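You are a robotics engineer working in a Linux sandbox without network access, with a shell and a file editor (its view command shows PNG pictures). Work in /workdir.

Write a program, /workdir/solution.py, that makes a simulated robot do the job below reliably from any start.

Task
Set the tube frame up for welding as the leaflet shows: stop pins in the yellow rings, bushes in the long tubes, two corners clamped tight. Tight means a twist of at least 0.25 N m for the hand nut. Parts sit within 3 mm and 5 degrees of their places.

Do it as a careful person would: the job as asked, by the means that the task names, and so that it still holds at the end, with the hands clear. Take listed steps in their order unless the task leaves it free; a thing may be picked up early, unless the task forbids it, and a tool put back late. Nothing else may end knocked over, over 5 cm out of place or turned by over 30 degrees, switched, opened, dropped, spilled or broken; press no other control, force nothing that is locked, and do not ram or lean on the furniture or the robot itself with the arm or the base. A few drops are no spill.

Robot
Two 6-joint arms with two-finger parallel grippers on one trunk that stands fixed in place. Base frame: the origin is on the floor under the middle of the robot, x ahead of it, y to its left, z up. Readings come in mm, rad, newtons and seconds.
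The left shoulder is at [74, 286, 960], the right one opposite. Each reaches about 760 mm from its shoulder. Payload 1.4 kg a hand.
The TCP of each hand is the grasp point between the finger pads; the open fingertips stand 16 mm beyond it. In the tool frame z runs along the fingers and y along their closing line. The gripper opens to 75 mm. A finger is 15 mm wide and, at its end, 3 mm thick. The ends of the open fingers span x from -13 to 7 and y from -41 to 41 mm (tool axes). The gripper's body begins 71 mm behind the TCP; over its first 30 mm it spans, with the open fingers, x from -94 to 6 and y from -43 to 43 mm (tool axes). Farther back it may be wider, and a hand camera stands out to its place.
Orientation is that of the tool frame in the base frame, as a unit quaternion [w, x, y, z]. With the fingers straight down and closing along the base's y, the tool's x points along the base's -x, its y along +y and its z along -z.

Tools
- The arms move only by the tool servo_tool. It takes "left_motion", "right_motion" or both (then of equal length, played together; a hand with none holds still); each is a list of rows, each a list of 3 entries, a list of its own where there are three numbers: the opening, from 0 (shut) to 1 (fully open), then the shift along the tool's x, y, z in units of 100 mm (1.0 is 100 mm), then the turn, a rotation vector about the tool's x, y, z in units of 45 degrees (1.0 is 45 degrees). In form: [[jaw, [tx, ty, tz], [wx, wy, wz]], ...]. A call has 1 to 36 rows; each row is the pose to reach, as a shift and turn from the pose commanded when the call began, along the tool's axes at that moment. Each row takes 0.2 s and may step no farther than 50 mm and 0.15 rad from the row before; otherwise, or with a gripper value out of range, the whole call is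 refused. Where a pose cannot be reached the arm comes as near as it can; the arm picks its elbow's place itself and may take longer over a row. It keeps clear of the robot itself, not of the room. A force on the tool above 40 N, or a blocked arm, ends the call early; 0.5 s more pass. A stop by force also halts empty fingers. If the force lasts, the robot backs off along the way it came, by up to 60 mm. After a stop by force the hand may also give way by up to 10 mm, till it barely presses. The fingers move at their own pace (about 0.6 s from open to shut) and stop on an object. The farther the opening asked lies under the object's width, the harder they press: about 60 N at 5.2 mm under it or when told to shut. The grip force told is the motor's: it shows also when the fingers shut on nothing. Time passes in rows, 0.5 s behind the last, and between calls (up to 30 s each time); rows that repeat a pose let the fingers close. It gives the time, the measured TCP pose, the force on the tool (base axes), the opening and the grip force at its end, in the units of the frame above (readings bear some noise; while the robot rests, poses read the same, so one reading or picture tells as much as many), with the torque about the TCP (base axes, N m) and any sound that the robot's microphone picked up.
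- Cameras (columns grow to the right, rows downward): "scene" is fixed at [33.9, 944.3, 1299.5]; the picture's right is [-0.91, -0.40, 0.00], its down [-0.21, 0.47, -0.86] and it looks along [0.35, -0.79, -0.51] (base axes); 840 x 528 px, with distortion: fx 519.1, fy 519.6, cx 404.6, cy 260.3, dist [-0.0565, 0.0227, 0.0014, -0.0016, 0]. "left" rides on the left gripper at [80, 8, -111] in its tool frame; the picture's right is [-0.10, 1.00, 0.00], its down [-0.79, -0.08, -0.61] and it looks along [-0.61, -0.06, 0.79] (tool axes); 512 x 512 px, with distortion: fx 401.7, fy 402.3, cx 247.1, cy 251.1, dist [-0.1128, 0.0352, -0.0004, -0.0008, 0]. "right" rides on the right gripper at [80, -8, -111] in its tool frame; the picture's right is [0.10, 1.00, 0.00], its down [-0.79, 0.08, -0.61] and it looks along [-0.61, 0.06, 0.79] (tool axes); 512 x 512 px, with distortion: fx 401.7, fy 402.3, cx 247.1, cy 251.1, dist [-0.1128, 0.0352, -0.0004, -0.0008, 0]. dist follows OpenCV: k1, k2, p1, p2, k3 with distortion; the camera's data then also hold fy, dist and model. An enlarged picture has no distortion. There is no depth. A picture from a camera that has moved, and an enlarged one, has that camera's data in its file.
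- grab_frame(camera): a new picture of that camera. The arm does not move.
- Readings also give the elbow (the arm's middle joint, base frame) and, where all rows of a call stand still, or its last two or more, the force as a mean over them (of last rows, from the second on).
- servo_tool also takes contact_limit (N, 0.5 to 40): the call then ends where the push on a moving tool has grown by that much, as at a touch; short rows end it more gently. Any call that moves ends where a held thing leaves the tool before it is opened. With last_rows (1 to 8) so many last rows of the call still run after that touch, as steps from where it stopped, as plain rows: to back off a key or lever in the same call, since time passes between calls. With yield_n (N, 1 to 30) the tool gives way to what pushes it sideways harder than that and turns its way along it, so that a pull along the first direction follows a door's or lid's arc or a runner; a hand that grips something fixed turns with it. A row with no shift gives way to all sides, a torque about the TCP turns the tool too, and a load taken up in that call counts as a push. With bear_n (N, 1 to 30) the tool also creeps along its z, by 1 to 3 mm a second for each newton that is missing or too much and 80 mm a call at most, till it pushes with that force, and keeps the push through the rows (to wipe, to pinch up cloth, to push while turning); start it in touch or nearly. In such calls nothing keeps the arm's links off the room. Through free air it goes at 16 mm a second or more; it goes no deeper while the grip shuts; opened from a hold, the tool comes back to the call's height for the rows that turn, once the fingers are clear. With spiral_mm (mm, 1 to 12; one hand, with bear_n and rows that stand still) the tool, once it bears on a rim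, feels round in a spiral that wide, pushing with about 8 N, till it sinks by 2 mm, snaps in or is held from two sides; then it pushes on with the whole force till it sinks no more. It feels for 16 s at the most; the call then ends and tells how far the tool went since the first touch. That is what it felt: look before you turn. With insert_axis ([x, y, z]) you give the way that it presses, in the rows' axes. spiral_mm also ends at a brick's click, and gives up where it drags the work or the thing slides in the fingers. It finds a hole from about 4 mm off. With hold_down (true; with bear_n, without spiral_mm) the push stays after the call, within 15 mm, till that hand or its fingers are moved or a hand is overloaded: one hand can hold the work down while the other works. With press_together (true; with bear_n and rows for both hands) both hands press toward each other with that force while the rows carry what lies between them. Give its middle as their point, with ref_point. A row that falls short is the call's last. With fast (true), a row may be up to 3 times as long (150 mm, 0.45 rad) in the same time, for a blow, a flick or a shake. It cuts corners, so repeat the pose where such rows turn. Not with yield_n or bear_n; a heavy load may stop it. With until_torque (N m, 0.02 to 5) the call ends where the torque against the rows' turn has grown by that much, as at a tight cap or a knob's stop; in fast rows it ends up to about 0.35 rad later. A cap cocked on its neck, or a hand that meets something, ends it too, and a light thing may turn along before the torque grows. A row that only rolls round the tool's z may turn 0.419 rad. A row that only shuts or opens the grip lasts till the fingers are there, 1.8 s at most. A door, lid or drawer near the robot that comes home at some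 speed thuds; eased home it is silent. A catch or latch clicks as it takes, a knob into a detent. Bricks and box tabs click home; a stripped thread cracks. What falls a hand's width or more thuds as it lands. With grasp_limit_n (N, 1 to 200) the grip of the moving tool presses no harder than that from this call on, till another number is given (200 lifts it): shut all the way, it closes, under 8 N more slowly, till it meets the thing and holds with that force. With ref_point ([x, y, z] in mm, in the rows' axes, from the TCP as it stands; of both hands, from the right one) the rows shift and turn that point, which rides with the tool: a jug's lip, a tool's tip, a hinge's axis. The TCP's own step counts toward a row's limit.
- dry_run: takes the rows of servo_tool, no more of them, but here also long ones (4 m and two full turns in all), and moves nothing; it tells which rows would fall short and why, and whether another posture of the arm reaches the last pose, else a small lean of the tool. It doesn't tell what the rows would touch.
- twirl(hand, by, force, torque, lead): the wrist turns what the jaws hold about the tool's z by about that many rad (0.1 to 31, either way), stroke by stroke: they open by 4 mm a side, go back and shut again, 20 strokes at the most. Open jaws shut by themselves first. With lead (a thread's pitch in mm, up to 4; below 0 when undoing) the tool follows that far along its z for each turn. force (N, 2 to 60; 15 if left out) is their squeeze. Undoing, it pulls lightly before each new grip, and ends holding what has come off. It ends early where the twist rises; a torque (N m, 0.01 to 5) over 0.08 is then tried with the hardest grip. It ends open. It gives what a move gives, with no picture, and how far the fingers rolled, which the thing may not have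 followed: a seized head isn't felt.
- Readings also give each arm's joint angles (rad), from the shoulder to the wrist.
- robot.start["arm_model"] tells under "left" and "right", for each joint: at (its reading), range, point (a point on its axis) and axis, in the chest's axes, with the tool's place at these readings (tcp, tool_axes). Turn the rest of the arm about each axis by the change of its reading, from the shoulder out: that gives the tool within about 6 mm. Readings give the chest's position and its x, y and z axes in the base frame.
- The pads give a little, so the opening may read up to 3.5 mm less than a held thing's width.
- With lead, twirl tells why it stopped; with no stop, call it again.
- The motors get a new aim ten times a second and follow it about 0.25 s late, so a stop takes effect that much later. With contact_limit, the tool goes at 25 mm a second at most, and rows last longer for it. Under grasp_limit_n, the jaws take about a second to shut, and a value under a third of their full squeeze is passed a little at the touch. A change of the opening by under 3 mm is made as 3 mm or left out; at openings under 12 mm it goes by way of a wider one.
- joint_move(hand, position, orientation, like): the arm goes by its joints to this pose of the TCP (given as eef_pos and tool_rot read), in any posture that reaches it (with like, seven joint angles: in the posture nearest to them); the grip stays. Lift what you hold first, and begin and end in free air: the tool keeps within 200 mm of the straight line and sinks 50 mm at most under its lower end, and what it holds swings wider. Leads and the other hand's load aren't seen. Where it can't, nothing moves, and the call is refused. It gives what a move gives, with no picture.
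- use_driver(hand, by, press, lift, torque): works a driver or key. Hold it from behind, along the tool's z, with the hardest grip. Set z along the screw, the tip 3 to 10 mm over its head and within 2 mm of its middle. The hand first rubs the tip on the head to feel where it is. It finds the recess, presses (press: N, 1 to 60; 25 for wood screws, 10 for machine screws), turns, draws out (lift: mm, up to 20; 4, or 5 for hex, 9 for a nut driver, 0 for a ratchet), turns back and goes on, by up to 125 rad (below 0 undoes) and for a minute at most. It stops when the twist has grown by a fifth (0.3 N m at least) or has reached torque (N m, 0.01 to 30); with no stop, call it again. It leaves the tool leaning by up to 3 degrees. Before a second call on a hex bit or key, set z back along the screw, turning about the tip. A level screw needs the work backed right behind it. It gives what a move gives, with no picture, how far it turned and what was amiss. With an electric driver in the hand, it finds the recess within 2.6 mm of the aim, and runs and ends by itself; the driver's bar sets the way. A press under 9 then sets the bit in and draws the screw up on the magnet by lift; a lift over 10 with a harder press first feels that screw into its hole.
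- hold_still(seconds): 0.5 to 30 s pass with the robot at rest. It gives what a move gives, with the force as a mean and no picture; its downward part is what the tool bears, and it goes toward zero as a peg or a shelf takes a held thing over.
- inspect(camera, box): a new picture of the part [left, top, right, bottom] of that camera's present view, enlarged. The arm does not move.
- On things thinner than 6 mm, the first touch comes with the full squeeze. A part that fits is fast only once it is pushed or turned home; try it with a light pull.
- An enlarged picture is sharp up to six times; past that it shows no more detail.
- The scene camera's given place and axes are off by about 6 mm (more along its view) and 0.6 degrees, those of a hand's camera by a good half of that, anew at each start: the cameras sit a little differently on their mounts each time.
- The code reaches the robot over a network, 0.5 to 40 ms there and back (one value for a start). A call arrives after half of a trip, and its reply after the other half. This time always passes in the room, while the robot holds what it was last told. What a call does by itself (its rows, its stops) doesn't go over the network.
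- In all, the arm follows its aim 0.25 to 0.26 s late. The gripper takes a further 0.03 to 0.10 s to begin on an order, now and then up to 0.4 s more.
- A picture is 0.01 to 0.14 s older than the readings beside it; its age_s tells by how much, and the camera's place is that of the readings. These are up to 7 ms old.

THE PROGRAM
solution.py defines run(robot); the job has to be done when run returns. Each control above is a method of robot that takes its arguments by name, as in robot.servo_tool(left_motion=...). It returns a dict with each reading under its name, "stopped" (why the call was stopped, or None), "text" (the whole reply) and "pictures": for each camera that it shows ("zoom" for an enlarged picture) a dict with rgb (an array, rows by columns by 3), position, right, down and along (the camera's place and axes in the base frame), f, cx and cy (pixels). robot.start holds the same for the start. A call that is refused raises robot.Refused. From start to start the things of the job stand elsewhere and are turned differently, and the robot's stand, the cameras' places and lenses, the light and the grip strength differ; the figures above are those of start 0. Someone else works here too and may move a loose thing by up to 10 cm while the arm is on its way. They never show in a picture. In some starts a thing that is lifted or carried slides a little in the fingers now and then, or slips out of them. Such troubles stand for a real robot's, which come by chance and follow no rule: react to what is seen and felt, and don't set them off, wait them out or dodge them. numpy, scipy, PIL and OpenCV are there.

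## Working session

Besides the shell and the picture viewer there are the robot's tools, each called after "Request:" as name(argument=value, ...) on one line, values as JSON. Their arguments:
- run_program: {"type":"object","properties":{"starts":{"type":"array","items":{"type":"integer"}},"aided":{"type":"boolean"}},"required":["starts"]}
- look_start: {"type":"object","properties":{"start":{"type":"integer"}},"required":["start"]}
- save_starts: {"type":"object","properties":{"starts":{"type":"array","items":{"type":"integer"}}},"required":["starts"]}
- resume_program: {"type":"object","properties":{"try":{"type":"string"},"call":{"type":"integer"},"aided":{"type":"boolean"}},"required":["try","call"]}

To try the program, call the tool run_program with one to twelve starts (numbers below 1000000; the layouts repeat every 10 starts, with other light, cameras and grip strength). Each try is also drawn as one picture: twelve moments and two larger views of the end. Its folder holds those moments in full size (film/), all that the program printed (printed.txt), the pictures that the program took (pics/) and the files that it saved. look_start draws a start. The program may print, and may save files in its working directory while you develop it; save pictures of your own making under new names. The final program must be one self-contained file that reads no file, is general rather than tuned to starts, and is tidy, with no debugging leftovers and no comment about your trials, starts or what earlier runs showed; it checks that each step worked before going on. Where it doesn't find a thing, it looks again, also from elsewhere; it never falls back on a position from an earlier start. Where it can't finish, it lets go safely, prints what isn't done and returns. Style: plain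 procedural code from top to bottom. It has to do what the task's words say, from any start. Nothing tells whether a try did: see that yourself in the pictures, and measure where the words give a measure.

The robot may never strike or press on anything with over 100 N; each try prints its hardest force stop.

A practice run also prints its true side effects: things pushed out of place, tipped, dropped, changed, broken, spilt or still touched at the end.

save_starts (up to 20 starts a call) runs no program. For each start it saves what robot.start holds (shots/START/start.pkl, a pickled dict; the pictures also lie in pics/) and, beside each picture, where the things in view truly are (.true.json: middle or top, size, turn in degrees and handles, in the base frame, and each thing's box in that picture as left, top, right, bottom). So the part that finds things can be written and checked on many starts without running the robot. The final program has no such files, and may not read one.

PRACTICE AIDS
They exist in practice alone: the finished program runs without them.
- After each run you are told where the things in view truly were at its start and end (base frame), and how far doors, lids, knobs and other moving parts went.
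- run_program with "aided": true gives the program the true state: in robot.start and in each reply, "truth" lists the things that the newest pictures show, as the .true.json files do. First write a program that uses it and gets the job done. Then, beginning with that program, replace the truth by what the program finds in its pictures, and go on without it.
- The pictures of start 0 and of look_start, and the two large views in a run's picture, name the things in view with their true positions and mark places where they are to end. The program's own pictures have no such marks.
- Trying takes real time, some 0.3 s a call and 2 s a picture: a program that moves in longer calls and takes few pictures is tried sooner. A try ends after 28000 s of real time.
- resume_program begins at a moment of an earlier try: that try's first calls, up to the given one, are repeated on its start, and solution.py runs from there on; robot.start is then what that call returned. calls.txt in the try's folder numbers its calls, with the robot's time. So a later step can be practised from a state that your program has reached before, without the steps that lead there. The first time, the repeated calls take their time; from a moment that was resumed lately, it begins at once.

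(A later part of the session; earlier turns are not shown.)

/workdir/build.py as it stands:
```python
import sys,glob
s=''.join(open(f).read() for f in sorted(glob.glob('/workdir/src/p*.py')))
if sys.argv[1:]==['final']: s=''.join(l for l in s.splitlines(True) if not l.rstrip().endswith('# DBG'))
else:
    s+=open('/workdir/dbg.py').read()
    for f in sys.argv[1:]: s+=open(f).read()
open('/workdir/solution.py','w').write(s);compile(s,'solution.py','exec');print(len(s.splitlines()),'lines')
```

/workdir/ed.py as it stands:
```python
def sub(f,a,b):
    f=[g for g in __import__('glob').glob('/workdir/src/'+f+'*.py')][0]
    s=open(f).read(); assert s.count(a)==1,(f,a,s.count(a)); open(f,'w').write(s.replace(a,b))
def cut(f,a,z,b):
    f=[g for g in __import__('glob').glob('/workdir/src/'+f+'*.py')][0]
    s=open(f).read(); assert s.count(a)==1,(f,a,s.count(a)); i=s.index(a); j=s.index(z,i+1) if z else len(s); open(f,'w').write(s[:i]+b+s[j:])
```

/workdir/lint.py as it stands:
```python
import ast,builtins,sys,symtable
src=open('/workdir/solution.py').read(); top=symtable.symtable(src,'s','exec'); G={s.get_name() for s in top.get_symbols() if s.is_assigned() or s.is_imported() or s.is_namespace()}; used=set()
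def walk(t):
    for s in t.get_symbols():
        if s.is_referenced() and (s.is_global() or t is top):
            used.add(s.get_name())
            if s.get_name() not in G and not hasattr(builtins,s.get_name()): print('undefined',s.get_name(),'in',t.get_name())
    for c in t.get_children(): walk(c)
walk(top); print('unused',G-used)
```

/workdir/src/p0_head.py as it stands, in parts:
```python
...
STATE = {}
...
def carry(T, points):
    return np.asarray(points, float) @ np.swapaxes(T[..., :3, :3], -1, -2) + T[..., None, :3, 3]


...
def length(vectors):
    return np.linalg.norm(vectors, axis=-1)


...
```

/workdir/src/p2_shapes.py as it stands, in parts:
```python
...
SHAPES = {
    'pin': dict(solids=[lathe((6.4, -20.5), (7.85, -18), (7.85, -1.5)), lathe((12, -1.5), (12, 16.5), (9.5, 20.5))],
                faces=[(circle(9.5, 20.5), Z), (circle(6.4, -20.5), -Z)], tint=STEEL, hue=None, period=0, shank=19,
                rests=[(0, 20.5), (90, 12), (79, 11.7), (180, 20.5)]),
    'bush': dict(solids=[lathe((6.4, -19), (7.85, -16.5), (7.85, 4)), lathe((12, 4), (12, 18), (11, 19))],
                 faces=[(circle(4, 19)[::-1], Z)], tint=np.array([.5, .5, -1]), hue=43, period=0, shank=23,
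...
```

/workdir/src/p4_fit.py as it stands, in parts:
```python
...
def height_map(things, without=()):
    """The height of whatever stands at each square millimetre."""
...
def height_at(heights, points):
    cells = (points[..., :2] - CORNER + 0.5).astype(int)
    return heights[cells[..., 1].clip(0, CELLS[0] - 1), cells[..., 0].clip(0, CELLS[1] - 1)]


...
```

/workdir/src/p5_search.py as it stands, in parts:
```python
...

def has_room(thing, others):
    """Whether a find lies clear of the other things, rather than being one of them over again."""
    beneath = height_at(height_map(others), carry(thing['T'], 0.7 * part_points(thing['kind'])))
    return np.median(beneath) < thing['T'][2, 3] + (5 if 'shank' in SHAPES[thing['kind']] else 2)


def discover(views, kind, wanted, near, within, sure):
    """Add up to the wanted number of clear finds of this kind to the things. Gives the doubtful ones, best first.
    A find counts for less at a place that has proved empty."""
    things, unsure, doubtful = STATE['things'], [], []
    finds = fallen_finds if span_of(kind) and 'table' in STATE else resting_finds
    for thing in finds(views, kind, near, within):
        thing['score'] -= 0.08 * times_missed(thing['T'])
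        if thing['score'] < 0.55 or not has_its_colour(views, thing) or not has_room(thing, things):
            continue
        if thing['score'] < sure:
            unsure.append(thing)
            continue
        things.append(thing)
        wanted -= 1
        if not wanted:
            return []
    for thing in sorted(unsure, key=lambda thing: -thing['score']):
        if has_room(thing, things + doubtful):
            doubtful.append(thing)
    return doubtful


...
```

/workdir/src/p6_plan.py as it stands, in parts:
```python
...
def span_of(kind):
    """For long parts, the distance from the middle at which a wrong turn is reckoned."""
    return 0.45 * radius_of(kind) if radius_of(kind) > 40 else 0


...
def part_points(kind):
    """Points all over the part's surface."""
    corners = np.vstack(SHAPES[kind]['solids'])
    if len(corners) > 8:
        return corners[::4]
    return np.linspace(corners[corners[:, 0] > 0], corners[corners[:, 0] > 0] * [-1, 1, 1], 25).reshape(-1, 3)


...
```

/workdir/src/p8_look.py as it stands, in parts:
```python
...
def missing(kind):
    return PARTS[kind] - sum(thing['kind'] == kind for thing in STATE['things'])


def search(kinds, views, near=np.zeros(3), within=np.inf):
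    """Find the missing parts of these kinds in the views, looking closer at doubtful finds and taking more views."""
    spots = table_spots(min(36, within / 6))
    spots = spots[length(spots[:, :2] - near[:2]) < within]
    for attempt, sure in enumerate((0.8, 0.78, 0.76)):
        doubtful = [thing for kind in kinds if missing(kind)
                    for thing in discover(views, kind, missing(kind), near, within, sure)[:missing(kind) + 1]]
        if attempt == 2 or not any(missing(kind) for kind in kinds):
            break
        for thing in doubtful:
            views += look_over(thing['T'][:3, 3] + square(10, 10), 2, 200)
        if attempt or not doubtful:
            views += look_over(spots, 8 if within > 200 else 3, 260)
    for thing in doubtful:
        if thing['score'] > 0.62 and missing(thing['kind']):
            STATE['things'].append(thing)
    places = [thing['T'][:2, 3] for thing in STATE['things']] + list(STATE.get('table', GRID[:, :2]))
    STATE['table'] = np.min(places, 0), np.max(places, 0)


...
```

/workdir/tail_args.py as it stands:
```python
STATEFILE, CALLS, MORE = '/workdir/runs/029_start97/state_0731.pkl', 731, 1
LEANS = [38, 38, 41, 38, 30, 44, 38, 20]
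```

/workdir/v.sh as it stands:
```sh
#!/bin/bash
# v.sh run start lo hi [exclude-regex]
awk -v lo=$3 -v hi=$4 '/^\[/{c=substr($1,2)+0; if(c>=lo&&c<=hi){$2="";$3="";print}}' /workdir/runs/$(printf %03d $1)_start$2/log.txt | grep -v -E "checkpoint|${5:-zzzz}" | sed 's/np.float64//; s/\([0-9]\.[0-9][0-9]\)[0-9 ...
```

```bash
cd /workdir; python3 - <<'E'
from ed import *
sub('p8',"if thing['score'] > 0.62 and missing(thing['kind']):","if thing['score'] > 0.62 - 0.012 * STATE['setbacks'] and missing(thing['kind']):")
cut('p5',"def has_room(thing, others):","def discover",'''def has_room(thing, others):
    """Whether a find lies clear of the other things, rather than being one of them over again."""
    kind, T = thing['kind'], thing['T']
    if any(other['kind'] == kind and length((other['T'] - T)[:2, 3]) < 16 for other in others) and not span_of(kind):
        return False
    beneath = height_at(height_map(others), carry(T, 0.7 * part_points(kind)))
    return np.median(beneath) < T[2, 3] + (5 if 'shank' in SHAPES[kind] else 2)


''')
E
echo "STATEFILE, CALLS, MORE = '/workdir/runs/034_start105/state_0308.pkl', 308, 1" > tail_args.py; python3 build.py tail_resume.py tail_args.py; cat tail_resume.py
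```

```text
2455 lines

def _run(robot):
    resume(robot, STATEFILE, CALLS)
    count = len([t for t in STATE['things'] if t['placed']])
    global next_step
    real = next_step
    next_step = lambda: len([t for t in STATE['things'] if t['placed']]) < count + MORE and real()
    work()
```

Request:
resume_program(try="034_start105", call=308)

```text
start 105: the program ran to its end; ended at 1024 s after 206 calls; force stops 0; side effects: none; picture: runs/035_start105/film.png
truly, at the start (base frame, mm): stop pin middle [449.0, -218.0, 760.0], turned -72.0 degrees; stop pin middle [333.0, -377.0, 760.0], turned -75.0 degrees; stop pin middle [345.0, -235.0, 760.0], turned -64.0 degrees; stop pin middle [633.0, -187.0, 760.0], turned 34.0 degrees; stop pin middle [499.0, -239.0, 771.0], turned -79.0 degrees; stop pin middle [493.0, -440.0, 760.0], turned 39.0 degrees; stop pin middle [446.0, -139.0, 760.0], turned 104.0 degrees; stop pin middle [281.0, -167.0, 760.0], turned 87.0 degrees; long tube middle [406.0, 398.0, 752.0], turned -178.0 degrees; long tube middle [406.0, 298.0, 752.0], turned -1.0 degrees; short tube middle [361.0, 624.0, 752.0], turned 68.0 degrees; short tube middle [325.0, 488.0, 752.0], turned 14.0 degrees; bronze bush middle [294.0, -294.0, 759.0], turned -103.0 degrees; clamp bar middle [270.0, -44.0, 747.0], turned 114.0 degrees; thick washer middle [408.0, -298.0, 744.0], turned -156.0 degrees; bronze bush middle [492.0, -101.0, 751.0], turned 151.0 degrees
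truly, at the end (base frame, mm): stop pin middle [480.0, -50.0, 775.0], turned -12.0 degrees; stop pin middle [530.0, 200.0, 775.0], turned -33.0 degrees; stop pin middle [530.0, 0.0, 775.0], turned 2.0 degrees; stop pin middle [480.0, 250.0, 775.0], turned -51.0 degrees; stop pin middle [380.0, -50.0, 775.0], turned -26.0 degrees; stop pin middle [330.0, 0.0, 775.0], turned -43.0 degrees; long tube middle [406.0, 398.0, 752.0], turned -178.0 degrees; bronze bush middle [294.0, -294.0, 759.0], turned -103.0 degrees; clamp bar middle [270.0, -44.0, 747.0], turned 114.0 degrees; thick washer middle [408.0, -298.0, 744.0], turned -156.0 degrees; bronze bush middle [492.0, -102.0, 751.0], turned 151.0 degrees; clamp bar middle [365.0, -123.0, 747.0], turned -31.0 degrees; thick washer middle [395.0, -214.0, 744.0], turned -60.0 degrees; hand nut middle [413.0, -370.0, 755.0], turned 24.0 degrees; hand nut middle [276.0, 54.0, 755.0], turned -56.0 degrees
```

```bash
cd /workdir; ./v.sh 35 105 300 900 'sight|settled|trim' 220 | head -60
```

```text
[308 SEARCH pin []
[378 SEARCH pin []
[453 DRAG pin [ 124.09 -208.03 -22.3 ] [-0.97 -0.13 0.19] right 4.45 4.08 8 [64.01 11.29 0. ] [ 30. 20. -75.]
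[455 seen pin 0.93 [-0. 0.14 0.03] [-0.28 -0.48 -0.25]
[458 touch [ 0.43 0.7 1.13 -0.17 0.18 0.35] [-0.12 0.7 0.13 -0.04 -0.36 0.13]
[459 drawn [-2.86 -1.73 -4.62] [-0.23 1.03 -1.06 0.39 -0.39 -0.24]
[467 REVIEWED 3 {'pin': 0} [('pin', (0.83), array([ 181., -192., -22.]), array([-0.95, -0.3 , 0. ]))]
[467 DRAGGED [ 181.46 -192.39 -22. -72.53 -0.95 -0.3 0. ] [ 188.1 -196.75 -22.3 -82.27 -0.97 -0.13 0.19]
[467 MOVE pin [ 181.46 -192.39 -22. ] [25. 25.] right 7.6 [34/0>35/0 gaps [8, 8]]
[470 seen pin 0.93 [-0. 0.28 -0. ] [-0.52 -0.26 -0.49]
[473 closed 22.8 [-0.63 -1.17 0.25 0.3 0.24 0.15]
[476 grip 0.89 0.89 [-0.14 0.37 -0.27 -0.1 ]
[480 dip [1.73 0.37 5.94] [ 1.04 0.09 -0.16 0.25 -0.45 -0.01] [ 0.09 0.93 -0.14 -0.18 0.07 0.16]
[483 PUT pin 0.78 [-0. -0.5 -0. ] [ 1.9 1.01 -0.24]
[483 MOVE pin [26.9 26.01 12. ] [100. 100.] left 3.1 [-33/0>56/0 gaps [8, 8]]
[487 seen pin 0.92 [-0. -0.06 0. ] [ 0.15 -0.24 -0.26]
[491 closed 22.8 [ 0.76 -0.58 0.41 0.6 -1.42 0.29]
[496 grip 0.84 0.72 [-0.6 0.3 0.51 -0.04]
[505 dip [-0.2 3.09 6.2 ] [ 0.39 -0.31 -6.47 0.18 -1.2 -1.09] [-0.38 -0.83 2.31 -0.85 0.84 -0.47]
[506 pushed [ 0.66 -0.41 -0.78 0.38 -1.21 -1.34] [-0.35 -0.55 2.45 -0.77 0.85 -0.46]
[510 PUT pin 1.0 [-0. 0. -0.] [ 0.47 -1.09 -0.86]
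[514 memory 319 cpu 130.38 real 1124.9
```

```bash
cd /workdir; cp -r src old/src_036; python3 build.py final; python3 lint.py; cp solution.py old/final_036.py; python3 build.py
```

```text
2360 lines
unused {'run', '_'}
2446 lines
```

Request:
run_program(starts=[110,111,112,113,114,115,116,117,118,119,120,121])

```text
start 110: the program ran to its end; ended at 1766 s after 948 calls; force stops 0; side effects: none; picture: runs/036_start110/film.png
truly, at the start (base frame, mm): stop pin middle [313.0, -107.0, 760.0], turned 51.0 degrees; stop pin middle [700.0, -170.0, 760.0], turned -135.0 degrees; stop pin middle [505.0, -374.0, 760.0], turned 91.0 degrees; stop pin middle [496.0, -248.0, 760.0], turned -127.0 degrees; stop pin middle [686.0, -276.0, 760.0], turned -146.0 degrees; stop pin middle [398.0, -315.0, 760.0], turned 119.0 degrees; stop pin middle [555.0, -397.0, 752.0], turned 180.0 degrees; stop pin middle [667.0, -241.0, 752.0], turned 90.0 degrees; long tube middle [477.0, 293.0, 752.0], turned 0.0 degrees; long tube middle [588.0, 356.0, 752.0], turned 5.0 degrees; short tube middle [378.0, 566.0, 752.0], turned -14.0 degrees; short tube middle [575.0, 445.0, 752.0], turned -11.0 degrees; bronze bush middle [624.0, -454.0, 759.0], turned 106.0 degrees; clamp bar middle [490.0, -158.0, 747.0], turned -106.0 degrees; thick washer middle [740.0, -375.0, 744.0], turned -96.0 degrees; bronze bush middle [642.0, -334.0, 751.0], turned 84.0 degrees
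truly, at the end (base frame, mm): stop pin middle [380.0, 0.0, 775.0], turned -19.0 degrees; stop pin middle [580.0, 0.0, 775.0], turned -76.0 degrees; stop pin middle [380.0, 200.0, 775.0], turned 70.0 degrees; stop pin middle [430.0, 250.0, 775.0], turned -87.0 degrees; stop pin middle [530.0, -50.0, 775.0], turned 50.0 degrees; stop pin middle [580.0, 200.0, 775.0], turned -128.0 degrees; stop pin middle [530.0, 250.0, 775.0], turned 11.0 degrees; long tube middle [555.0, 100.0, 786.0], turned 90.0 degrees; long tube middle [404.0, 99.0, 786.0], turned -90.0 degrees; short tube middle [480.0, 224.0, 786.0], turned -179.0 degrees; short tube middle [481.0, -26.0, 786.0], turned 0.0 degrees; clamp bar middle [530.0, 0.0, 806.0], turned -135.0 degrees; thick washer middle [430.0, 200.0, 817.0], turned -35.0 degrees; bronze bush middle [555.0, 99.0, 794.0], turned 95.0 degrees; clamp bar middle [430.0, 200.0, 806.0], turned 45.0 degrees; thick washer middle [530.0, 1.0, 817.0], turned 1.0 degrees

start 111: the program ran to its end; ended at 1770 s after 934 calls; force stops 0; side effects: none; picture: runs/036_start111/film.png
truly, at the start (base frame, mm): stop pin middle [541.0, -132.0, 760.0], turned -175.0 degrees; stop pin middle [216.0, -325.0, 760.0], turned -23.0 degrees; stop pin middle [246.0, -605.0, 760.0], turned -60.0 degrees; stop pin middle [360.0, -516.0, 760.0], turned 117.0 degrees; stop pin middle [393.0, -661.0, 760.0], turned -72.0 degrees; stop pin middle [545.0, -694.0, 760.0], turned -104.0 degrees; stop pin middle [310.0, -542.0, 760.0], turned -137.0 degrees; stop pin middle [397.0, -530.0, 752.0], turned 111.0 degrees; long tube middle [414.0, 91.0, 752.0], turned 180.0 degrees; long tube middle [380.0, 20.0, 752.0], turned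 -5.0 degrees; short tube middle [440.0, 313.0, 752.0], turned -137.0 degrees; short tube middle [500.0, 167.0, 752.0], turned -21.0 degrees; bronze bush middle [597.0, -565.0, 759.0], turned -21.0 degrees; clamp bar middle [435.0, -753.0, 747.0], turned -110.0 degrees; thick washer middle [337.0, -719.0, 744.0], turned -161.0 degrees; bronze bush middle [301.0, -397.0, 759.0], turned -28.0 degrees
truly, at the end (base frame, mm): stop pin middle [480.0, -100.0, 775.0], turned 7.0 degrees; stop pin middle [280.0, -100.0, 775.0], turned -52.0 degrees; stop pin middle [280.0, -300.0, 775.0], turned 101.0 degrees; stop pin middle [330.0, -350.0, 775.0], turned 178.0 degrees; stop pin middle [480.0, -300.0, 775.0], turned -2.0 degrees; stop pin middle [430.0, -50.0, 775.0], turned -64.0 degrees; stop pin middle [430.0, -350.0, 775.0], turned 13.0 degrees; stop pin middle [330.0, -50.0, 775.0], turned -29.0 degrees; long tube middle [455.0, -200.0, 786.0], turned 90.0 degrees; long tube middle [304.0, -199.0, 786.0], turned -90.0 degrees; short tube middle [381.0, -75.0, 786.0], turned -180.0 degrees; short tube middle [380.0, -325.0, 786.0], turned 0.0 degrees; bronze bush middle [455.0, -200.0, 794.0], turned 8.0 degrees; clamp bar middle [330.0, -100.0, 806.0], turned -135.0 degrees; thick washer middle [330.0, -100.0, 817.0], turned 44.0 degrees; bronze bush middle [304.0, -199.0, 794.0], turned 73.0 degrees

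start 112: the program ran to its end; ended at 1895 s after 1061 calls; force stops 0; side effects: none; picture: runs/036_start112/film.png
truly, at the start (base frame, mm): stop pin middle [509.0, -140.0, 760.0], turned 172.0 degrees; stop pin middle [340.0, -217.0, 760.0], turned 169.0 degrees; stop pin middle [490.0, -321.0, 760.0], turned -172.0 degrees; stop pin middle [441.0, -304.0, 760.0], turned 7.0 degrees; stop pin middle [481.0, -388.0, 760.0], turned 37.0 degrees; stop pin middle [700.0, -324.0, 760.0], turned 19.0 degrees; stop pin middle [782.0, -404.0, 752.0], turned -12.0 degrees; stop pin middle [464.0, -218.0, 760.0], turned 141.0 degrees; long tube middle [589.0, 330.0, 752.0], turned 179.0 degrees; long tube middle [506.0, 276.0, 752.0], turned -5.0 degrees; short tube middle [658.0, 474.0, 752.0], turned -177.0 degrees; short tube middle [431.0, 433.0, 752.0], turned 34.0 degrees; bronze bush middle [537.0, -367.0, 759.0], turned 8.0 degrees; clamp bar middle [571.0, -502.0, 747.0], turned -80.0 degrees; thick washer middle [473.0, -447.0, 744.0], turned 20.0 degrees; bronze bush middle [520.0, -275.0, 759.0], turned -34.0 degrees
truly, at the end (base frame, mm): stop pin middle [480.0, 200.0, 775.0], turned -59.0 degrees; stop pin middle [430.0, -50.0, 775.0], turned 106.0 degrees; stop pin middle [430.0, 150.0, 775.0], turned 177.0 degrees; stop pin middle [630.0, -50.0, 775.0], turned 17.0 degrees; stop pin middle [580.0, 200.0, 775.0], turned 110.0 degrees; stop pin middle [630.0, 150.0, 775.0], turned -132.0 degrees; long tube middle [604.0, 50.0, 786.0], turned 90.0 degrees; long tube middle [455.0, 49.0, 786.0], turned -90.0 degrees; short tube middle [530.0, 175.0, 786.0], turned -180.0 degrees; short tube middle [529.0, -76.0, 786.0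], turned 0.0 degrees; bronze bush middle [604.0, 50.0, 794.0], turned 128.0 degrees; clamp bar middle [480.0, 149.0, 806.0], turned 45.0 degrees; thick washer middle [580.0, -50.0, 817.0], turned -26.0 degrees; bronze bush middle [455.0, 49.0, 794.0], turned 146.0 degrees; clamp bar middle [579.0, -50.0, 806.0], turned 45.0 degrees; thick washer middle [480.0, 150.0, 817.0], turned -38.0 degrees

start 113: the program ran to its end; ended at 2180 s after 1134 calls; force stops 0; side effects: none; picture: runs/036_start113/film.png
truly, at the start (base frame, mm): stop pin middle [448.0, -357.0, 760.0], turned -162.0 degrees; stop pin middle [510.0, -303.0, 760.0], turned -128.0 degrees; stop pin middle [674.0, 5.0, 752.0], turned -41.0 degrees; stop pin middle [652.0, -94.0, 760.0], turned -24.0 degrees; stop pin middle [311.0, -222.0, 760.0], turned 37.0 degrees; stop pin middle [534.0, -395.0, 752.0], turned 87.0 degrees; stop pin middle [697.0, -362.0, 760.0], turned 70.0 degrees; stop pin middle [359.0, -209.0, 760.0], turned 72.0 degrees; long tube middle [459.0, 391.0, 752.0], turned -179.0 degrees; long tube middle [526.0, 315.0, 752.0], turned 2.0 degrees; short tube middle [551.0, 597.0, 752.0], turned -61.0 degrees; short tube middle [367.0, 446.0, 752.0], turned 0.0 degrees; bronze bush middle [755.0, -277.0, 759.0], turned 136.0 degrees; clamp bar middle [714.0, -189.0, 747.0], turned -99.0 degrees; thick washer middle [642.0, -39.0, 744.0], turned 34.0 degrees; bronze bush middle [697.0, -414.0, 759.0], turned 98.0 degrees
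truly, at the end (base frame, mm): stop pin middle [530.0, -50.0, 775.0], turned -61.0 degrees; stop pin middle [380.0, 0.0, 775.0], turned -128.0 degrees; stop pin middle [530.0, 251.0, 775.0], turned 57.0 degrees; stop pin middle [580.0, 0.0, 775.0], turned -44.0 degrees; stop pin middle [580.0, 200.0, 775.0], turned 105.0 degrees; stop pin middle [430.0, 250.0, 775.0], turned -113.0 degrees; stop pin middle [380.0, 200.0, 775.0], turned 110.0 degrees; stop pin middle [430.0, -50.0, 775.0], turned -49.0 degrees; long tube middle [555.0, 99.0, 786.0], turned 90.0 degrees; long tube middle [404.0, 100.0, 786.0], turned -90.0 degrees; short tube middle [481.0, 225.0, 786.0], turned -180.0 degrees; short tube middle [479.0, -26.0, 786.0], turned 0.0 degrees; bronze bush middle [405.0, 100.0, 794.0], turned 136.0 degrees; clamp bar middle [431.0, 200.0, 806.0], turned -135.0 degrees; thick washer middle [530.0, 1.0, 817.0], turned 59.0 degrees; bronze bush middle [556.0, 99.0, 794.0], turned 142.0 degrees

start 114: the program ran to its end; ended at 1847 s after 1062 calls; force stops 0; side effects: none; picture: runs/036_start114/film.png
truly, at the start (base frame, mm): stop pin middle [331.0, -110.0, 760.0], turned 149.0 degrees; stop pin middle [457.0, -152.0, 760.0], turned -166.0 degrees; stop pin middle [731.0, -215.0, 760.0], turned 78.0 degrees; stop pin middle [502.0, -226.0, 760.0], turned 99.0 degrees; stop pin middle [381.0, -185.0, 760.0], turned 133.0 degrees; stop pin middle [391.0, -318.0, 760.0], turned 66.0 degrees; stop pin middle [725.0, -298.0, 760.0], turned 126.0 degrees; stop pin middle [741.0, -395.0, 760.0], turned -59.0 degrees; long tube middle [522.0, 345.0, 752.0], turned -178.0 degrees; long tube middle [492.0, 292.0, 752.0], turned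 -3.0 degrees; short tube middle [618.0, 530.0, 752.0], turned 142.0 degrees; short tube middle [569.0, 428.0, 752.0], turned 177.0 degrees; bronze bush middle [501.0, -319.0, 759.0], turned -170.0 degrees; clamp bar middle [593.0, -466.0, 747.0], turned 178.0 degrees; thick washer middle [357.0, -304.0, 744.0], turned -52.0 degrees; bronze bush middle [475.0, -391.0, 759.0], turned 107.0 degrees
truly, at the end (base frame, mm): stop pin middle [430.0, -50.0, 775.0], turned 78.0 degrees; stop pin middle [480.0, 200.0, 775.0], turned 88.0 degrees; stop pin middle [580.0, -100.0, 775.0], turned 109.0 degrees; stop pin middle [580.0, 200.0, 775.0], turned -22.0 degrees; stop pin middle [430.0, 150.0, 775.0], turned -154.0 degrees; stop pin middle [630.0, -50.0, 775.0], turned -164.0 degrees; stop pin middle [630.0, 150.0, 775.0], turned -70.0 degrees; long tube middle [605.0, 50.0, 786.0], turned 90.0 degrees; long tube middle [455.0, 50.0, 786.0], turned -90.0 degrees; short tube middle [530.0, -75.0, 786.0], turned 0.0 degrees; short tube middle [531.0, 175.0, 786.0], turned -180.0 degrees; bronze bush middle [455.0, 50.0, 794.0], turned -91.0 degrees; clamp bar middle [480.0, 151.0, 806.0], turned -135.0 degrees; thick washer middle [481.0, 150.0, 817.0], turned -88.0 degrees; bronze bush middle [605.0, 49.0, 794.0], turned -123.0 degrees; clamp bar middle [580.0, -50.0, 806.0], turned -135.0 degrees

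start 115: the program ran to its end; ended at 1730 s after 959 calls; force stops 0; side effects: none; picture: runs/036_start115/film.png
truly, at the start (base frame, mm): stop pin middle [449.0, -218.0, 760.0], turned -72.0 degrees; stop pin middle [333.0, -377.0, 760.0], turned -75.0 degrees; stop pin middle [345.0, -235.0, 760.0], turned -64.0 degrees; stop pin middle [633.0, -187.0, 760.0], turned 34.0 degrees; stop pin middle [499.0, -239.0, 771.0], turned -79.0 degrees; stop pin middle [493.0, -440.0, 760.0], turned 39.0 degrees; stop pin middle [446.0, -139.0, 760.0], turned 104.0 degrees; stop pin middle [281.0, -167.0, 760.0], turned 87.0 degrees; long tube middle [406.0, 398.0, 752.0], turned -178.0 degrees; long tube middle [405.0, 298.0, 752.0], turned -1.0 degrees; short tube middle [360.0, 624.0, 752.0], turned 68.0 degrees; short tube middle [325.0, 488.0, 752.0], turned 14.0 degrees; bronze bush middle [295.0, -293.0, 759.0], turned -103.0 degrees; clamp bar middle [270.0, -43.0, 747.0], turned 114.0 degrees; thick washer middle [408.0, -298.0, 744.0], turned -156.0 degrees; bronze bush middle [492.0, -101.0, 751.0], turned 151.0 degrees
truly, at the end (base frame, mm): stop pin middle [380.0, 250.0, 775.0], turned -45.0 degrees; stop pin middle [330.0, 200.0, 775.0], turned 45.0 degrees; stop pin middle [530.0, 200.0, 775.0], turned 64.0 degrees; stop pin middle [530.0, 0.0, 775.0], turned -1.0 degrees; stop pin middle [480.0, 251.0, 775.0], turned -51.0 degrees; stop pin middle [330.0, 0.0, 775.0], turned -23.0 degrees; long tube middle [505.0, 101.0, 786.0], turned 90.0 degrees; long tube middle [355.0, 100.0, 786.0], turned -90.0 degrees; short tube middle [429.0, 226.0, 786.0], turned -180.0 degrees; short tube middle [429.0, -25.0, 786.0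], turned 0.0 degrees; bronze bush middle [355.0, 100.0, 794.0], turned 65.0 degrees; clamp bar middle [380.0, 201.0, 806.0], turned -134.0 degrees; thick washer middle [380.0, 201.0, 817.0], turned 168.0 degrees; bronze bush middle [505.0, 101.0, 794.0], turned 54.0 degrees; clamp bar middle [480.0, 0.0, 806.0], turned 45.0 degrees; thick washer middle [480.0, 0.0, 817.0], turned 55.0 degrees

start 116: the program ran to its end; ended at 1801 s after 1009 calls; force stops 0; side effects: none; picture: runs/036_start116/film.png
truly, at the start (base frame, mm): stop pin middle [638.0, 63.0, 760.0], turned -24.0 degrees; stop pin middle [554.0, -98.0, 760.0], turned 65.0 degrees; stop pin middle [392.0, -213.0, 760.0], turned -82.0 degrees; stop pin middle [385.0, -296.0, 760.0], turned 139.0 degrees; stop pin middle [415.0, -132.0, 760.0], turned 97.0 degrees; stop pin middle [451.0, -289.0, 760.0], turned 95.0 degrees; stop pin middle [650.0, -195.0, 760.0], turned 143.0 degrees; stop pin middle [658.0, -419.0, 760.0], turned -109.0 degrees; long tube middle [519.0, 406.0, 752.0], turned 175.0 degrees; long tube middle [524.0, 316.0, 752.0], turned 2.0 degrees; short tube middle [525.0, 623.0, 752.0], turned 81.0 degrees; short tube middle [456.0, 477.0, 752.0], turned -5.0 degrees; bronze bush middle [540.0, -435.0, 759.0], turned 66.0 degrees; clamp bar middle [322.0, -9.0, 747.0], turned -88.0 degrees; thick washer middle [420.0, -375.0, 744.0], turned 135.0 degrees; bronze bush middle [296.0, -100.0, 759.0], turned -104.0 degrees
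truly, at the end (base frame, mm): stop pin middle [380.0, 200.0, 775.0], turned 35.0 degrees; stop pin middle [380.0, 0.0, 775.0], turned 158.0 degrees; stop pin middle [580.0, 200.0, 775.0], turned -123.0 degrees; stop pin middle [430.0, -50.0, 775.0], turned 16.0 degrees; stop pin middle [430.0, 250.0, 775.0], turned 173.0 degrees; stop pin middle [530.0, 250.0, 775.0], turned 52.0 degrees; long tube middle [556.0, 100.0, 786.0], turned 90.0 degrees; long tube middle [405.0, 99.0, 786.0], turned -90.0 degrees; short tube middle [481.0, 225.0, 786.0], turned 180.0 degrees; short tube middle [480.0, -25.0, 786.0], turned 0.0 degrees; bronze bush middle [556.0, 100.0, 794.0], turned -164.0 degrees; clamp bar middle [429.0, 200.0, 806.0], turned 45.0 degrees; thick washer middle [430.0, 200.0, 817.0], turned -170.0 degrees; bronze bush middle [405.0, 99.0, 794.0], turned 56.0 degrees; clamp bar middle [530.0, 0.0, 806.0], turned 45.0 degrees; hand nut middle [430.0, 200.0, 837.0], turned 9.0 degrees

start 117: the program ran to its end; ended at 1666 s after 947 calls; force stops 0; side effects: none; picture: runs/036_start117/film.png
truly, at the start (base frame, mm): stop pin middle [247.0, -394.0, 760.0], turned -19.0 degrees; stop pin middle [356.0, -661.0, 760.0], turned -71.0 degrees; stop pin middle [534.0, -337.0, 760.0], turned 28.0 degrees; stop pin middle [514.0, -714.0, 760.0], turned -91.0 degrees; stop pin middle [562.0, -536.0, 760.0], turned 1.0 degrees; stop pin middle [292.0, -533.0, 760.0], turned 142.0 degrees; stop pin middle [459.0, -719.0, 760.0], turned -111.0 degrees; stop pin middle [291.0, -603.0, 760.0], turned 104.0 degrees; long tube middle [404.0, 310.0, 752.0], turned 176.0 degrees; long tube middle [401.0, 30.0, 752.0], turned 8.0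 degrees; short tube middle [394.0, 229.0, 752.0], turned -171.0 degrees; short tube middle [522.0, 139.0, 752.0], turned -156.0 degrees; bronze bush middle [587.0, -474.0, 759.0], turned -78.0 degrees; clamp bar middle [397.0, -446.0, 747.0], turned 79.0 degrees; thick washer middle [651.0, -578.0, 744.0], turned -103.0 degrees; bronze bush middle [256.0, -474.0, 759.0], turned -100.0 degrees
truly, at the end (base frame, mm): stop pin middle [330.0, -350.0, 775.0], turned 72.0 degrees; stop pin middle [280.0, -100.0, 775.0], turned -121.0 degrees; stop pin middle [481.0, -300.0, 775.0], turned 9.0 degrees; stop pin middle [330.0, -50.0, 775.0], turned 39.0 degrees; stop pin middle [480.0, -100.0, 775.0], turned 31.0 degrees; stop pin middle [430.0, -350.0, 775.0], turned 113.0 degrees; stop pin middle [430.0, -50.0, 775.0], turned -91.0 degrees; stop pin middle [280.0, -300.0, 775.0], turned 103.0 degrees; long tube middle [305.0, -199.0, 786.0], turned -90.0 degrees; long tube middle [456.0, -199.0, 786.0], turned 90.0 degrees; short tube middle [380.0, -324.0, 786.0], turned 0.0 degrees; short tube middle [381.0, -74.0, 786.0], turned -180.0 degrees; bronze bush middle [456.0, -199.0, 794.0], turned -46.0 degrees; clamp bar middle [430.0, -299.0, 806.0], turned -134.0 degrees; thick washer middle [331.0, -100.0, 817.0], turned -29.0 degrees; bronze bush middle [305.0, -199.0, 794.0], turned -142.0 degrees

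start 118: the program ran to its end; ended at 1929 s after 1042 calls; force stops 0; side effects: none; picture: runs/036_start118/film.png
truly, at the start (base frame, mm): stop pin middle [372.0, -256.0, 760.0], turned -11.0 degrees; stop pin middle [425.0, -102.0, 760.0], turned -160.0 degrees; stop pin middle [314.0, -175.0, 760.0], turned -16.0 degrees; stop pin middle [447.0, -381.0, 760.0], turned -17.0 degrees; stop pin middle [403.0, -302.0, 760.0], turned -80.0 degrees; stop pin middle [301.0, -341.0, 760.0], turned -153.0 degrees; stop pin middle [514.0, -281.0, 760.0], turned -29.0 degrees; stop pin middle [697.0, -244.0, 760.0], turned -164.0 degrees; long tube middle [599.0, 395.0, 752.0], turned -179.0 degrees; long tube middle [400.0, 322.0, 752.0], turned 172.0 degrees; short tube middle [547.0, 581.0, 752.0], turned -53.0 degrees; short tube middle [374.0, 471.0, 752.0], turned 0.0 degrees; bronze bush middle [753.0, -398.0, 759.0], turned -97.0 degrees; clamp bar middle [473.0, -197.0, 747.0], turned -87.0 degrees; thick washer middle [318.0, -386.0, 744.0], turned 25.0 degrees; bronze bush middle [428.0, -217.0, 759.0], turned 9.0 degrees
truly, at the end (base frame, mm): stop pin middle [380.0, 0.0, 775.0], turned 54.0 degrees; stop pin middle [580.0, 0.0, 775.0], turned -98.0 degrees; stop pin middle [380.0, 200.0, 775.0], turned -110.0 degrees; stop pin middle [430.0, 250.0, 775.0], turned -82.0 degrees; stop pin middle [530.0, 250.0, 775.0], turned 122.0 degrees; stop pin middle [580.0, 200.0, 775.0], turned 68.0 degrees; long tube middle [405.0, 99.0, 786.0], turned -90.0 degrees; long tube middle [556.0, 100.0, 786.0], turned 90.0 degrees; short tube middle [481.0, 224.0, 786.0], turned 180.0 degrees; short tube middle [481.0, -26.0, 786.0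], turned 0.0 degrees; bronze bush middle [556.0, 100.0, 794.0], turned -17.0 degrees; clamp bar middle [530.0, 1.0, 806.0], turned -136.0 degrees; thick washer middle [530.0, 0.0, 817.0], turned 180.0 degrees; bronze bush middle [405.0, 98.0, 794.0], turned 119.0 degrees; clamp bar middle [430.0, 200.0, 806.0], turned -136.0 degrees; thick washer middle [430.0, 200.0, 817.0], turned 72.0 degrees

start 119: the program ran to its end; ended at 1857 s after 1092 calls; force stops 0; side effects: none; picture: runs/036_start119/film.png
truly, at the start (base frame, mm): stop pin middle [520.0, -458.0, 760.0], turned 2.0 degrees; stop pin middle [496.0, -189.0, 760.0], turned 128.0 degrees; stop pin middle [489.0, -412.0, 760.0], turned 50.0 degrees; stop pin middle [472.0, -352.0, 760.0], turned 117.0 degrees; stop pin middle [342.0, -142.0, 760.0], turned -132.0 degrees; stop pin middle [595.0, -461.0, 760.0], turned -125.0 degrees; stop pin middle [615.0, -142.0, 760.0], turned 91.0 degrees; stop pin middle [536.0, -375.0, 752.0], turned 90.0 degrees; long tube middle [532.0, 359.0, 752.0], turned -5.0 degrees; long tube middle [544.0, 271.0, 752.0], turned -7.0 degrees; short tube middle [571.0, 510.0, 752.0], turned -76.0 degrees; short tube middle [398.0, 521.0, 752.0], turned 90.0 degrees; bronze bush middle [680.0, -78.0, 759.0], turned 126.0 degrees; clamp bar middle [756.0, -348.0, 747.0], turned 6.0 degrees; thick washer middle [371.0, -277.0, 744.0], turned -162.0 degrees; bronze bush middle [612.0, -511.0, 759.0], turned -166.0 degrees
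truly, at the end (base frame, mm): stop pin middle [480.0, 201.0, 775.0], turned -39.0 degrees; stop pin middle [430.0, 150.0, 775.0], turned -150.0 degrees; stop pin middle [630.0, -50.0, 775.0], turned -56.0 degrees; stop pin middle [630.0, 151.0, 775.0], turned -18.0 degrees; stop pin middle [580.0, 201.0, 775.0], turned -143.0 degrees; long tube middle [606.0, 50.0, 786.0], turned 90.0 degrees; long tube middle [455.0, 49.0, 786.0], turned -90.0 degrees; short tube middle [530.0, 176.0, 786.0], turned 180.0 degrees; short tube middle [531.0, -75.0, 786.0], turned 1.0 degrees; bronze bush middle [606.0, 50.0, 794.0], turned 136.0 degrees; clamp bar middle [579.0, -50.0, 806.0], turned 44.0 degrees; thick washer middle [580.0, -50.0, 817.0], turned 131.0 degrees; clamp bar middle [480.0, 151.0, 806.0], turned -134.0 degrees; thick washer middle [480.0, 150.0, 817.0], turned 112.0 degrees; hand nut middle [580.0, -50.0, 837.0], turned 83.0 degrees; hand nut middle [480.0, 150.0, 837.0], turned 73.0 degrees

start 120: the program ran to its end; ended at 1985 s after 1074 calls; force stops 0; side effects: none; picture: runs/036_start120/film.png
truly, at the start (base frame, mm): stop pin middle [313.0, -107.0, 760.0], turned 51.0 degrees; stop pin middle [700.0, -170.0, 760.0], turned -135.0 degrees; stop pin middle [505.0, -374.0, 760.0], turned 91.0 degrees; stop pin middle [496.0, -248.0, 760.0], turned -127.0 degrees; stop pin middle [686.0, -276.0, 760.0], turned -146.0 degrees; stop pin middle [398.0, -315.0, 760.0], turned 119.0 degrees; stop pin middle [555.0, -397.0, 752.0], turned 180.0 degrees; stop pin middle [667.0, -241.0, 752.0], turned 90.0 degrees; long tube middle [477.0, 293.0, 752.0], turned 0.0 degrees; long tube middle [588.0, 356.0, 752.0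], turned 5.0 degrees; short tube middle [378.0, 566.0, 752.0], turned -14.0 degrees; short tube middle [575.0, 445.0, 752.0], turned -11.0 degrees; bronze bush middle [624.0, -454.0, 759.0], turned 106.0 degrees; clamp bar middle [490.0, -158.0, 747.0], turned -106.0 degrees; thick washer middle [740.0, -375.0, 744.0], turned -96.0 degrees; bronze bush middle [642.0, -334.0, 751.0], turned 84.0 degrees
truly, at the end (base frame, mm): stop pin middle [380.0, 0.0, 775.0], turned -169.0 degrees; stop pin middle [580.0, 0.0, 775.0], turned -76.0 degrees; stop pin middle [430.0, -50.0, 775.0], turned 133.0 degrees; stop pin middle [530.0, -50.0, 775.0], turned 47.0 degrees; stop pin middle [580.0, 200.0, 775.0], turned -161.0 degrees; long tube middle [555.0, 100.0, 786.0], turned 90.0 degrees; long tube middle [404.0, 99.0, 786.0], turned -90.0 degrees; short tube middle [480.0, 226.0, 786.0], turned -180.0 degrees; short tube middle [482.0, -25.0, 786.0], turned 0.0 degrees; bronze bush middle [405.0, 99.0, 794.0], turned 125.0 degrees; clamp bar middle [529.0, 0.0, 806.0], turned -135.0 degrees; bronze bush middle [555.0, 100.0, 794.0], turned 95.0 degrees; thick washer middle [530.0, 0.0, 817.0], turned 2.0 degrees; hand nut middle [530.0, 0.0, 837.0], turned 39.0 degrees

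start 121: the program ran to its end; ended at 1653 s after 843 calls; force stops 0; side effects: none; picture: runs/036_start121/film.png
truly, at the start (base frame, mm): stop pin middle [541.0, -132.0, 760.0], turned -175.0 degrees; stop pin middle [216.0, -325.0, 760.0], turned -23.0 degrees; stop pin middle [246.0, -605.0, 760.0], turned -60.0 degrees; stop pin middle [360.0, -516.0, 760.0], turned 117.0 degrees; stop pin middle [393.0, -661.0, 760.0], turned -72.0 degrees; stop pin middle [545.0, -694.0, 760.0], turned -104.0 degrees; stop pin middle [310.0, -542.0, 760.0], turned -137.0 degrees; stop pin middle [397.0, -530.0, 752.0], turned 111.0 degrees; long tube middle [414.0, 91.0, 752.0], turned 180.0 degrees; long tube middle [380.0, 20.0, 752.0], turned -5.0 degrees; short tube middle [440.0, 313.0, 752.0], turned -137.0 degrees; short tube middle [500.0, 167.0, 752.0], turned -21.0 degrees; bronze bush middle [597.0, -565.0, 759.0], turned -21.0 degrees; clamp bar middle [435.0, -753.0, 747.0], turned -110.0 degrees; thick washer middle [337.0, -719.0, 744.0], turned -161.0 degrees; bronze bush middle [301.0, -397.0, 759.0], turned -28.0 degrees
truly, at the end (base frame, mm): stop pin middle [480.0, -100.0, 775.0], turned 5.0 degrees; stop pin middle [280.0, -100.0, 775.0], turned -53.0 degrees; stop pin middle [280.0, -300.0, 775.0], turned -110.0 degrees; stop pin middle [330.0, -350.0, 775.0], turned 178.0 degrees; stop pin middle [480.0, -300.0, 775.0], turned -2.0 degrees; stop pin middle [430.0, -50.0, 775.0], turned -64.0 degrees; stop pin middle [431.0, -350.0, 775.0], turned 12.0 degrees; stop pin middle [330.0, -50.0, 775.0], turned -84.0 degrees; long tube middle [456.0, -201.0, 786.0], turned 90.0 degrees; long tube middle [304.0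, -200.0, 786.0], turned -90.0 degrees; short tube middle [380.0, -75.0, 786.0], turned -180.0 degrees; short tube middle [380.0, -326.0, 786.0], turned 0.0 degrees; bronze bush middle [456.0, -200.0, 794.0], turned 8.0 degrees; clamp bar middle [330.0, -99.0, 806.0], turned -135.0 degrees; thick washer middle [330.0, -100.0, 817.0], turned 38.0 degrees; bronze bush middle [305.0, -200.0, 794.0], turned 72.0 degrees
```

```bash
cd /workdir; for s in 110 111 112 113 114 115 116 117 118 119 120 121; do echo "== $s"; cat runs/036_start$s/printed.txt; grep -E 'MISHAP|SEARCH|DRAG |GONE' runs/036_start$s/log.txt | cut -c1-150; grep -E 'twist' runs/036_start$s/log.txt | tail -2 | cut -c1-160; grep NUT runs/036_start$s/log.txt | tail -1 | cut -c1-120; done
```

```text
== 110
[360 608s 38:33] DRAG long tube [ -2.96 193.18 -21.5 ] [0. 0. 1.] left 1.9 0.5 4.44 [ 0. 45.  0.] [10. 20. 15.]
[667 1101s 51:54] DRAG washer [ 260.49 -475.11  -29.5 ] [-0. -0.  1.] right 3.93 2.08 8.1 [-56.29 -32.5    0.  ] [340.  60.  75.]
[931 1732s 11:09]   twist 4 -0.65 [-0.48  0.78 -0.86 -0.21 -0.19  3.76] [-0.36 -0.23  0.56]
[932 1733s 11:11]   twist 7 -2.78 [-0.61  0.6  -0.71 -0.6  -0.41  4.5 ] [-0.14 -0.08  0.68]
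[936 1738s 11:18] NUT left 0.93 [-49.98  99.96  63.36] 63.21 0.28
== 111
[114 276s 31:34] MISHAP a pin is not where it should be
[262 513s 37:13] DRAG pin [  15.49 -330.03  -22.3 ] [-0.93 -0.33  0.19] right 2.98 2.84 8 [-15.39  42.29   0.  ] [ 260.   10. -120.]
[281 549s 37:54] MISHAP a pin is not where it should be
[912 1734s 12:08]   twist 4 -0.49 [-0.38  0.09 -1.15 -0.07  0.02  3.53] [ 0.05 -0.61  0.53]
[913 1735s 12:10]   twist 7 -1.29 [-0.66  0.29 -1.26 -0.07 -0.07  5.44] [-0.02  0.27  0.65]
[917 1739s 12:18] NUT right 0.96 [-50.1  100.13  62.96] 62.81 1.39
== 112
[90 177s 27:32] MISHAP a pin is not where it should be
[300 516s 36:47] DRAG pin [ 251.42 -453.82  -22.  ] [-0.21 -0.98 -0.  ] right 11.15 8.02 8 [-103.92  -60.      0.  ] [330.   67.5  75. ]
[321 562s 37:41] DRAG pin [ 171.46 -486.15  -22.  ] [-0.4  -0.92  0.  ] right 3.67 3.1 24 [-15.39 -42.29   0.  ] [350.  40. -90.]
[732 1183s 55:10] DRAG washer [ 261.91 -404.49  -29.5 ] [-0. -0.  1.] right 7.91 3.54 3 [-84.57 -30.78   0.  ] [340.   62.5  75. ]
[1039 1853s 13:27]   twist 4 -0.33 [-0.42  0.44 -0.16 -0.02 -0.1   3.53] [0.12 0.06 0.42]
[1040 1855s 13:29]   twist 7 -1.27 [-0.56  0.73 -0.67  0.27 -0.04  5.44] [0.19 0.14 0.69]
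[1045 1860s 13:37] NUT left 0.99 [-49.79  99.96  62.79] 62.88 59.04
== 113
[105 208s 29:28] MISHAP a pin is not where it should be
[215 360s 32:57] MISHAP the right arm stopped: stopped in row 11 (right hand): the held thing left the tool; the commanded pose is now the measured on
[290 540s 37:28] DRAG pin [194.3 -95.5 -22. ] [ 0.67  0.74 -0.  ] left 10.64 8.36 8 [-20.84 118.18   0.  ] [310.  50.  60.]
[363 693s 41:25] MISHAP the left arm stopped: stopped in row 1 (left hand): the held thing left the tool; the commanded pose is now the measured one
[432 851s 46:02] SEARCH pin []
[771 1410s 02:49] DRAG bar [ 235.3  -290.04  -27.  ] [-0.  0.  1.] right 4.26 3.66 14 [-61.08  22.23   0.  ] [350.  40.  90.]
[1110 2142s 18:21]   twist 4 -0.38 [-0.28  0.57 -0.76 -0.1  -0.13  3.4 ] [-0.3  -0.27  0.44]
[1111 2143s 18:22]   twist 7 -1.44 [-0.45  0.56 -0.78 -0.25 -0.27  5.16] [0.2  0.22 0.61]
[1115 2147s 18:28] NUT left 0.89 [-49.93 100.02  63.44] 63.62 0.55
== 114
[142 256s 31:13] MISHAP a pin is not where it should be
[1038 1804s 11:49]   twist 4 -0.39 [-0.32  0.88 -1.18  0.51 -0.02  3.44] [-0.33 -0.39  0.59]
[1039 1805s 11:51]   twist 7 -1.39 [-0.53  0.76 -0.9   0.29 -0.1   5.21] [-0.03 -0.03  0.77]
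[1044 1810s 11:56] NUT left 0.93 [-49.81  99.94  62.75] 62.96 1.11
== 115
[185 305s 31:34] MISHAP a pin is not where it was left
[491 778s 42:30] MISHAP a bush is not where it should be
[526 832s 44:12] DRAG bush [  62.37 -200.81  -23.  ] [0.2  0.96 0.19] right 3.6 3.49 24 [-65.   0.   0.] [ 40.  10. 120.]
[935 1690s 08:25]   twist 7 -4.8 [ 0.49 -1.33  1.   -1.27  1.7   2.98] [ 0.3  -0.08  0.44]
[936 1692s 08:29]   twist 10 -7.89 [ 0.56 -1.04  0.4  -0.53  1.79  2.88] [0.43 0.07 0.61]
[940 1696s 08:39] NUT left 0.9 [ 50.38 -98.7   64.79] 63.19 0.9
== 116
[643 1005s 49:34] DRAG bar [ 181.49 -181.11  -27.  ] [0. 0. 1.] right 7.77 7.0 8 [-45.   0.   0.] [ 50.  45. -60.]
[877 1485s 04:09]   twist 7 -0.69 [-0.75 -1.02  0.78  0.35 -0.3   5.8 ] [-0.24  0.27  0.84]
[988 1758s 10:58]   twist 4 -0.71 [ 0.65 -1.24  1.21 -1.02  3.42  3.2 ] [0.42 0.   0.79]
[992 1763s 11:04] NUT left 0.85 [ 50.83 -98.28  63.57] 63.3 1.58
== 117
[485 735s 42:57] MISHAP the right arm stopped: stopped in row 7 (right hand): the held thing left the tool; the commanded pose is now the measured one
[598 905s 47:35] DRAG bar [ 336.59 -336.75  -27.  ] [-0.  0.  1.] right 12.98 10.13 8 [-65.   0.   0.] [ 30.  60. -75.]
[620 949s 48:41] DRAG bar [ 315.16 -341.56  -27.  ] [-0. -0.  1.] right 4.33 3.63 14 [-23.49  -8.55   0.  ] [350.  45.  75.]
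[927 1629s 08:39]   twist 4 -0.48 [-0.38  0.17 -0.12 -0.05 -0.06  3.75] [-0.13 -0.26  0.54]
[928 1630s 08:43]   twist 7 -2.19 [-0.55  0.35 -0.22 -0.   -0.15  4.88] [0.18 0.06 0.64]
[932 1634s 08:54] NUT right 0.96 [ 50.14 -99.97  62.89] 62.76 1.02
== 118
[237 465s 36:10] MISHAP a pin is not where it was left
[743 1241s 56:19] DRAG washer [ 298.92 -293.42  -29.5 ] [-0. -0.  1.] right 6.77 2.75 3 [-120.    0.    0.] [ 30.   62.5 -75. ]
[745 1247s 56:35] MISHAP a washer is not where it should be
[755 1267s 57:19] DRAG washer [ 303.25 -295.68  -29.5 ] [-0.  0.  1.] right 9.43 4.23 3 [-91.93 -77.13   0.  ] [ 40.   62.5 -75. ]
[842 1433s 03:06] MISHAP a nut is not on its stud
[1022 1891s 13:21]   twist 4 -0.39 [-0.41  0.05 -0.93 -0.07 -0.12  3.82] [-0.31 -0.21  0.59]
[1023 1893s 13:24]   twist 7 -1.68 [-0.6   0.18 -1.03 -0.13 -0.19  5.34] [ 0.   -0.09  0.73]
[1027 1897s 13:31] NUT left 0.93 [-49.69 100.05  62.7 ] 62.81 0.95
== 119
[424 647s 38:49] MISHAP the fingers did not close on a long tube
[777 1183s 53:30] DRAG nut [ 250.29 -227.81  -19.  ] [-0. -0.  1.] right 7.89 4.08 8 [-77.94  45.     0.  ] [ 30.   67.5 -75. ]
[903 1489s 03:48]   twist 10 -4.18 [-0.7   0.77 -0.75  0.12 -0.51  5.48] [0.09 0.17 0.66]
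[1068 1818s 11:44]   twist 4 -0.44 [ 0.57  0.96 -1.36  1.78  2.02  3.93] [ 0.32 -0.06  0.71]
[1073 1823s 11:52] NUT right 0.91 [  50.34 -100.05   62.97] 62.63 16.17
== 120
[138 266s 30:57] MISHAP the right arm stopped: stopped in row 7 (right hand): the held thing left the tool; the commanded pose is now the measured one
[169 313s 32:00] MISHAP a pin is not where it should be
[343 607s 38:34] MISHAP the left arm stopped: stopped in row 7 (left hand): the held thing left the tool; the commanded pose is now the measured one
[416 744s 42:20] DRAG long tube [ -2.99 193.07 -21.5 ] [0. 0. 1.] left 1.9 0.5 4.44 [ 0. 45.  0.] [10. 20. 15.]
[758 1279s 57:47] DRAG washer [ 259.49 -475.73  -29.5 ] [-0. -0.  1.] right 3.87 1.93 8.1 [-84.57  30.78   0.  ] [340.  60.  90.]
[1049 1943s 13:57]   twist 4 -0.53 [-0.4   0.97 -0.69 -0.06 -0.14  4.39] [-0.32 -0.09  0.53]
[1050 1944s 14:00]   twist 7 -1.83 [-0.56  1.15 -0.96  0.1  -0.23  5.93] [0.17 0.18 0.66]
[1055 1950s 14:09] NUT left 0.96 [-49.82 100.09  62.81] 62.81 1.06
== 121
[257 506s 37:27] DRAG pin [  16.77 -329.79  -22.  ] [-0.94 -0.34  0.  ] right 2.96 2.82 8 [-15.39  42.29   0.  ] [ 260.   10. -120.]
[591 1052s 50:54] MISHAP the fingers did not close on a washer
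[823 1612s 07:59]   twist 4 -0.48 [-0.38  0.1  -0.96  0.1  -0.    3.73] [-0.12 -0.39  0.57]
[824 1614s 08:03]   twist 7 -1.73 [-0.63  0.03 -0.77 -0.07 -0.12  5.23] [-0.15 -0.02  0.69]
[829 1620s 08:16] NUT right 0.96 [-49.97 100.21  62.89] 63.01 0.8
```

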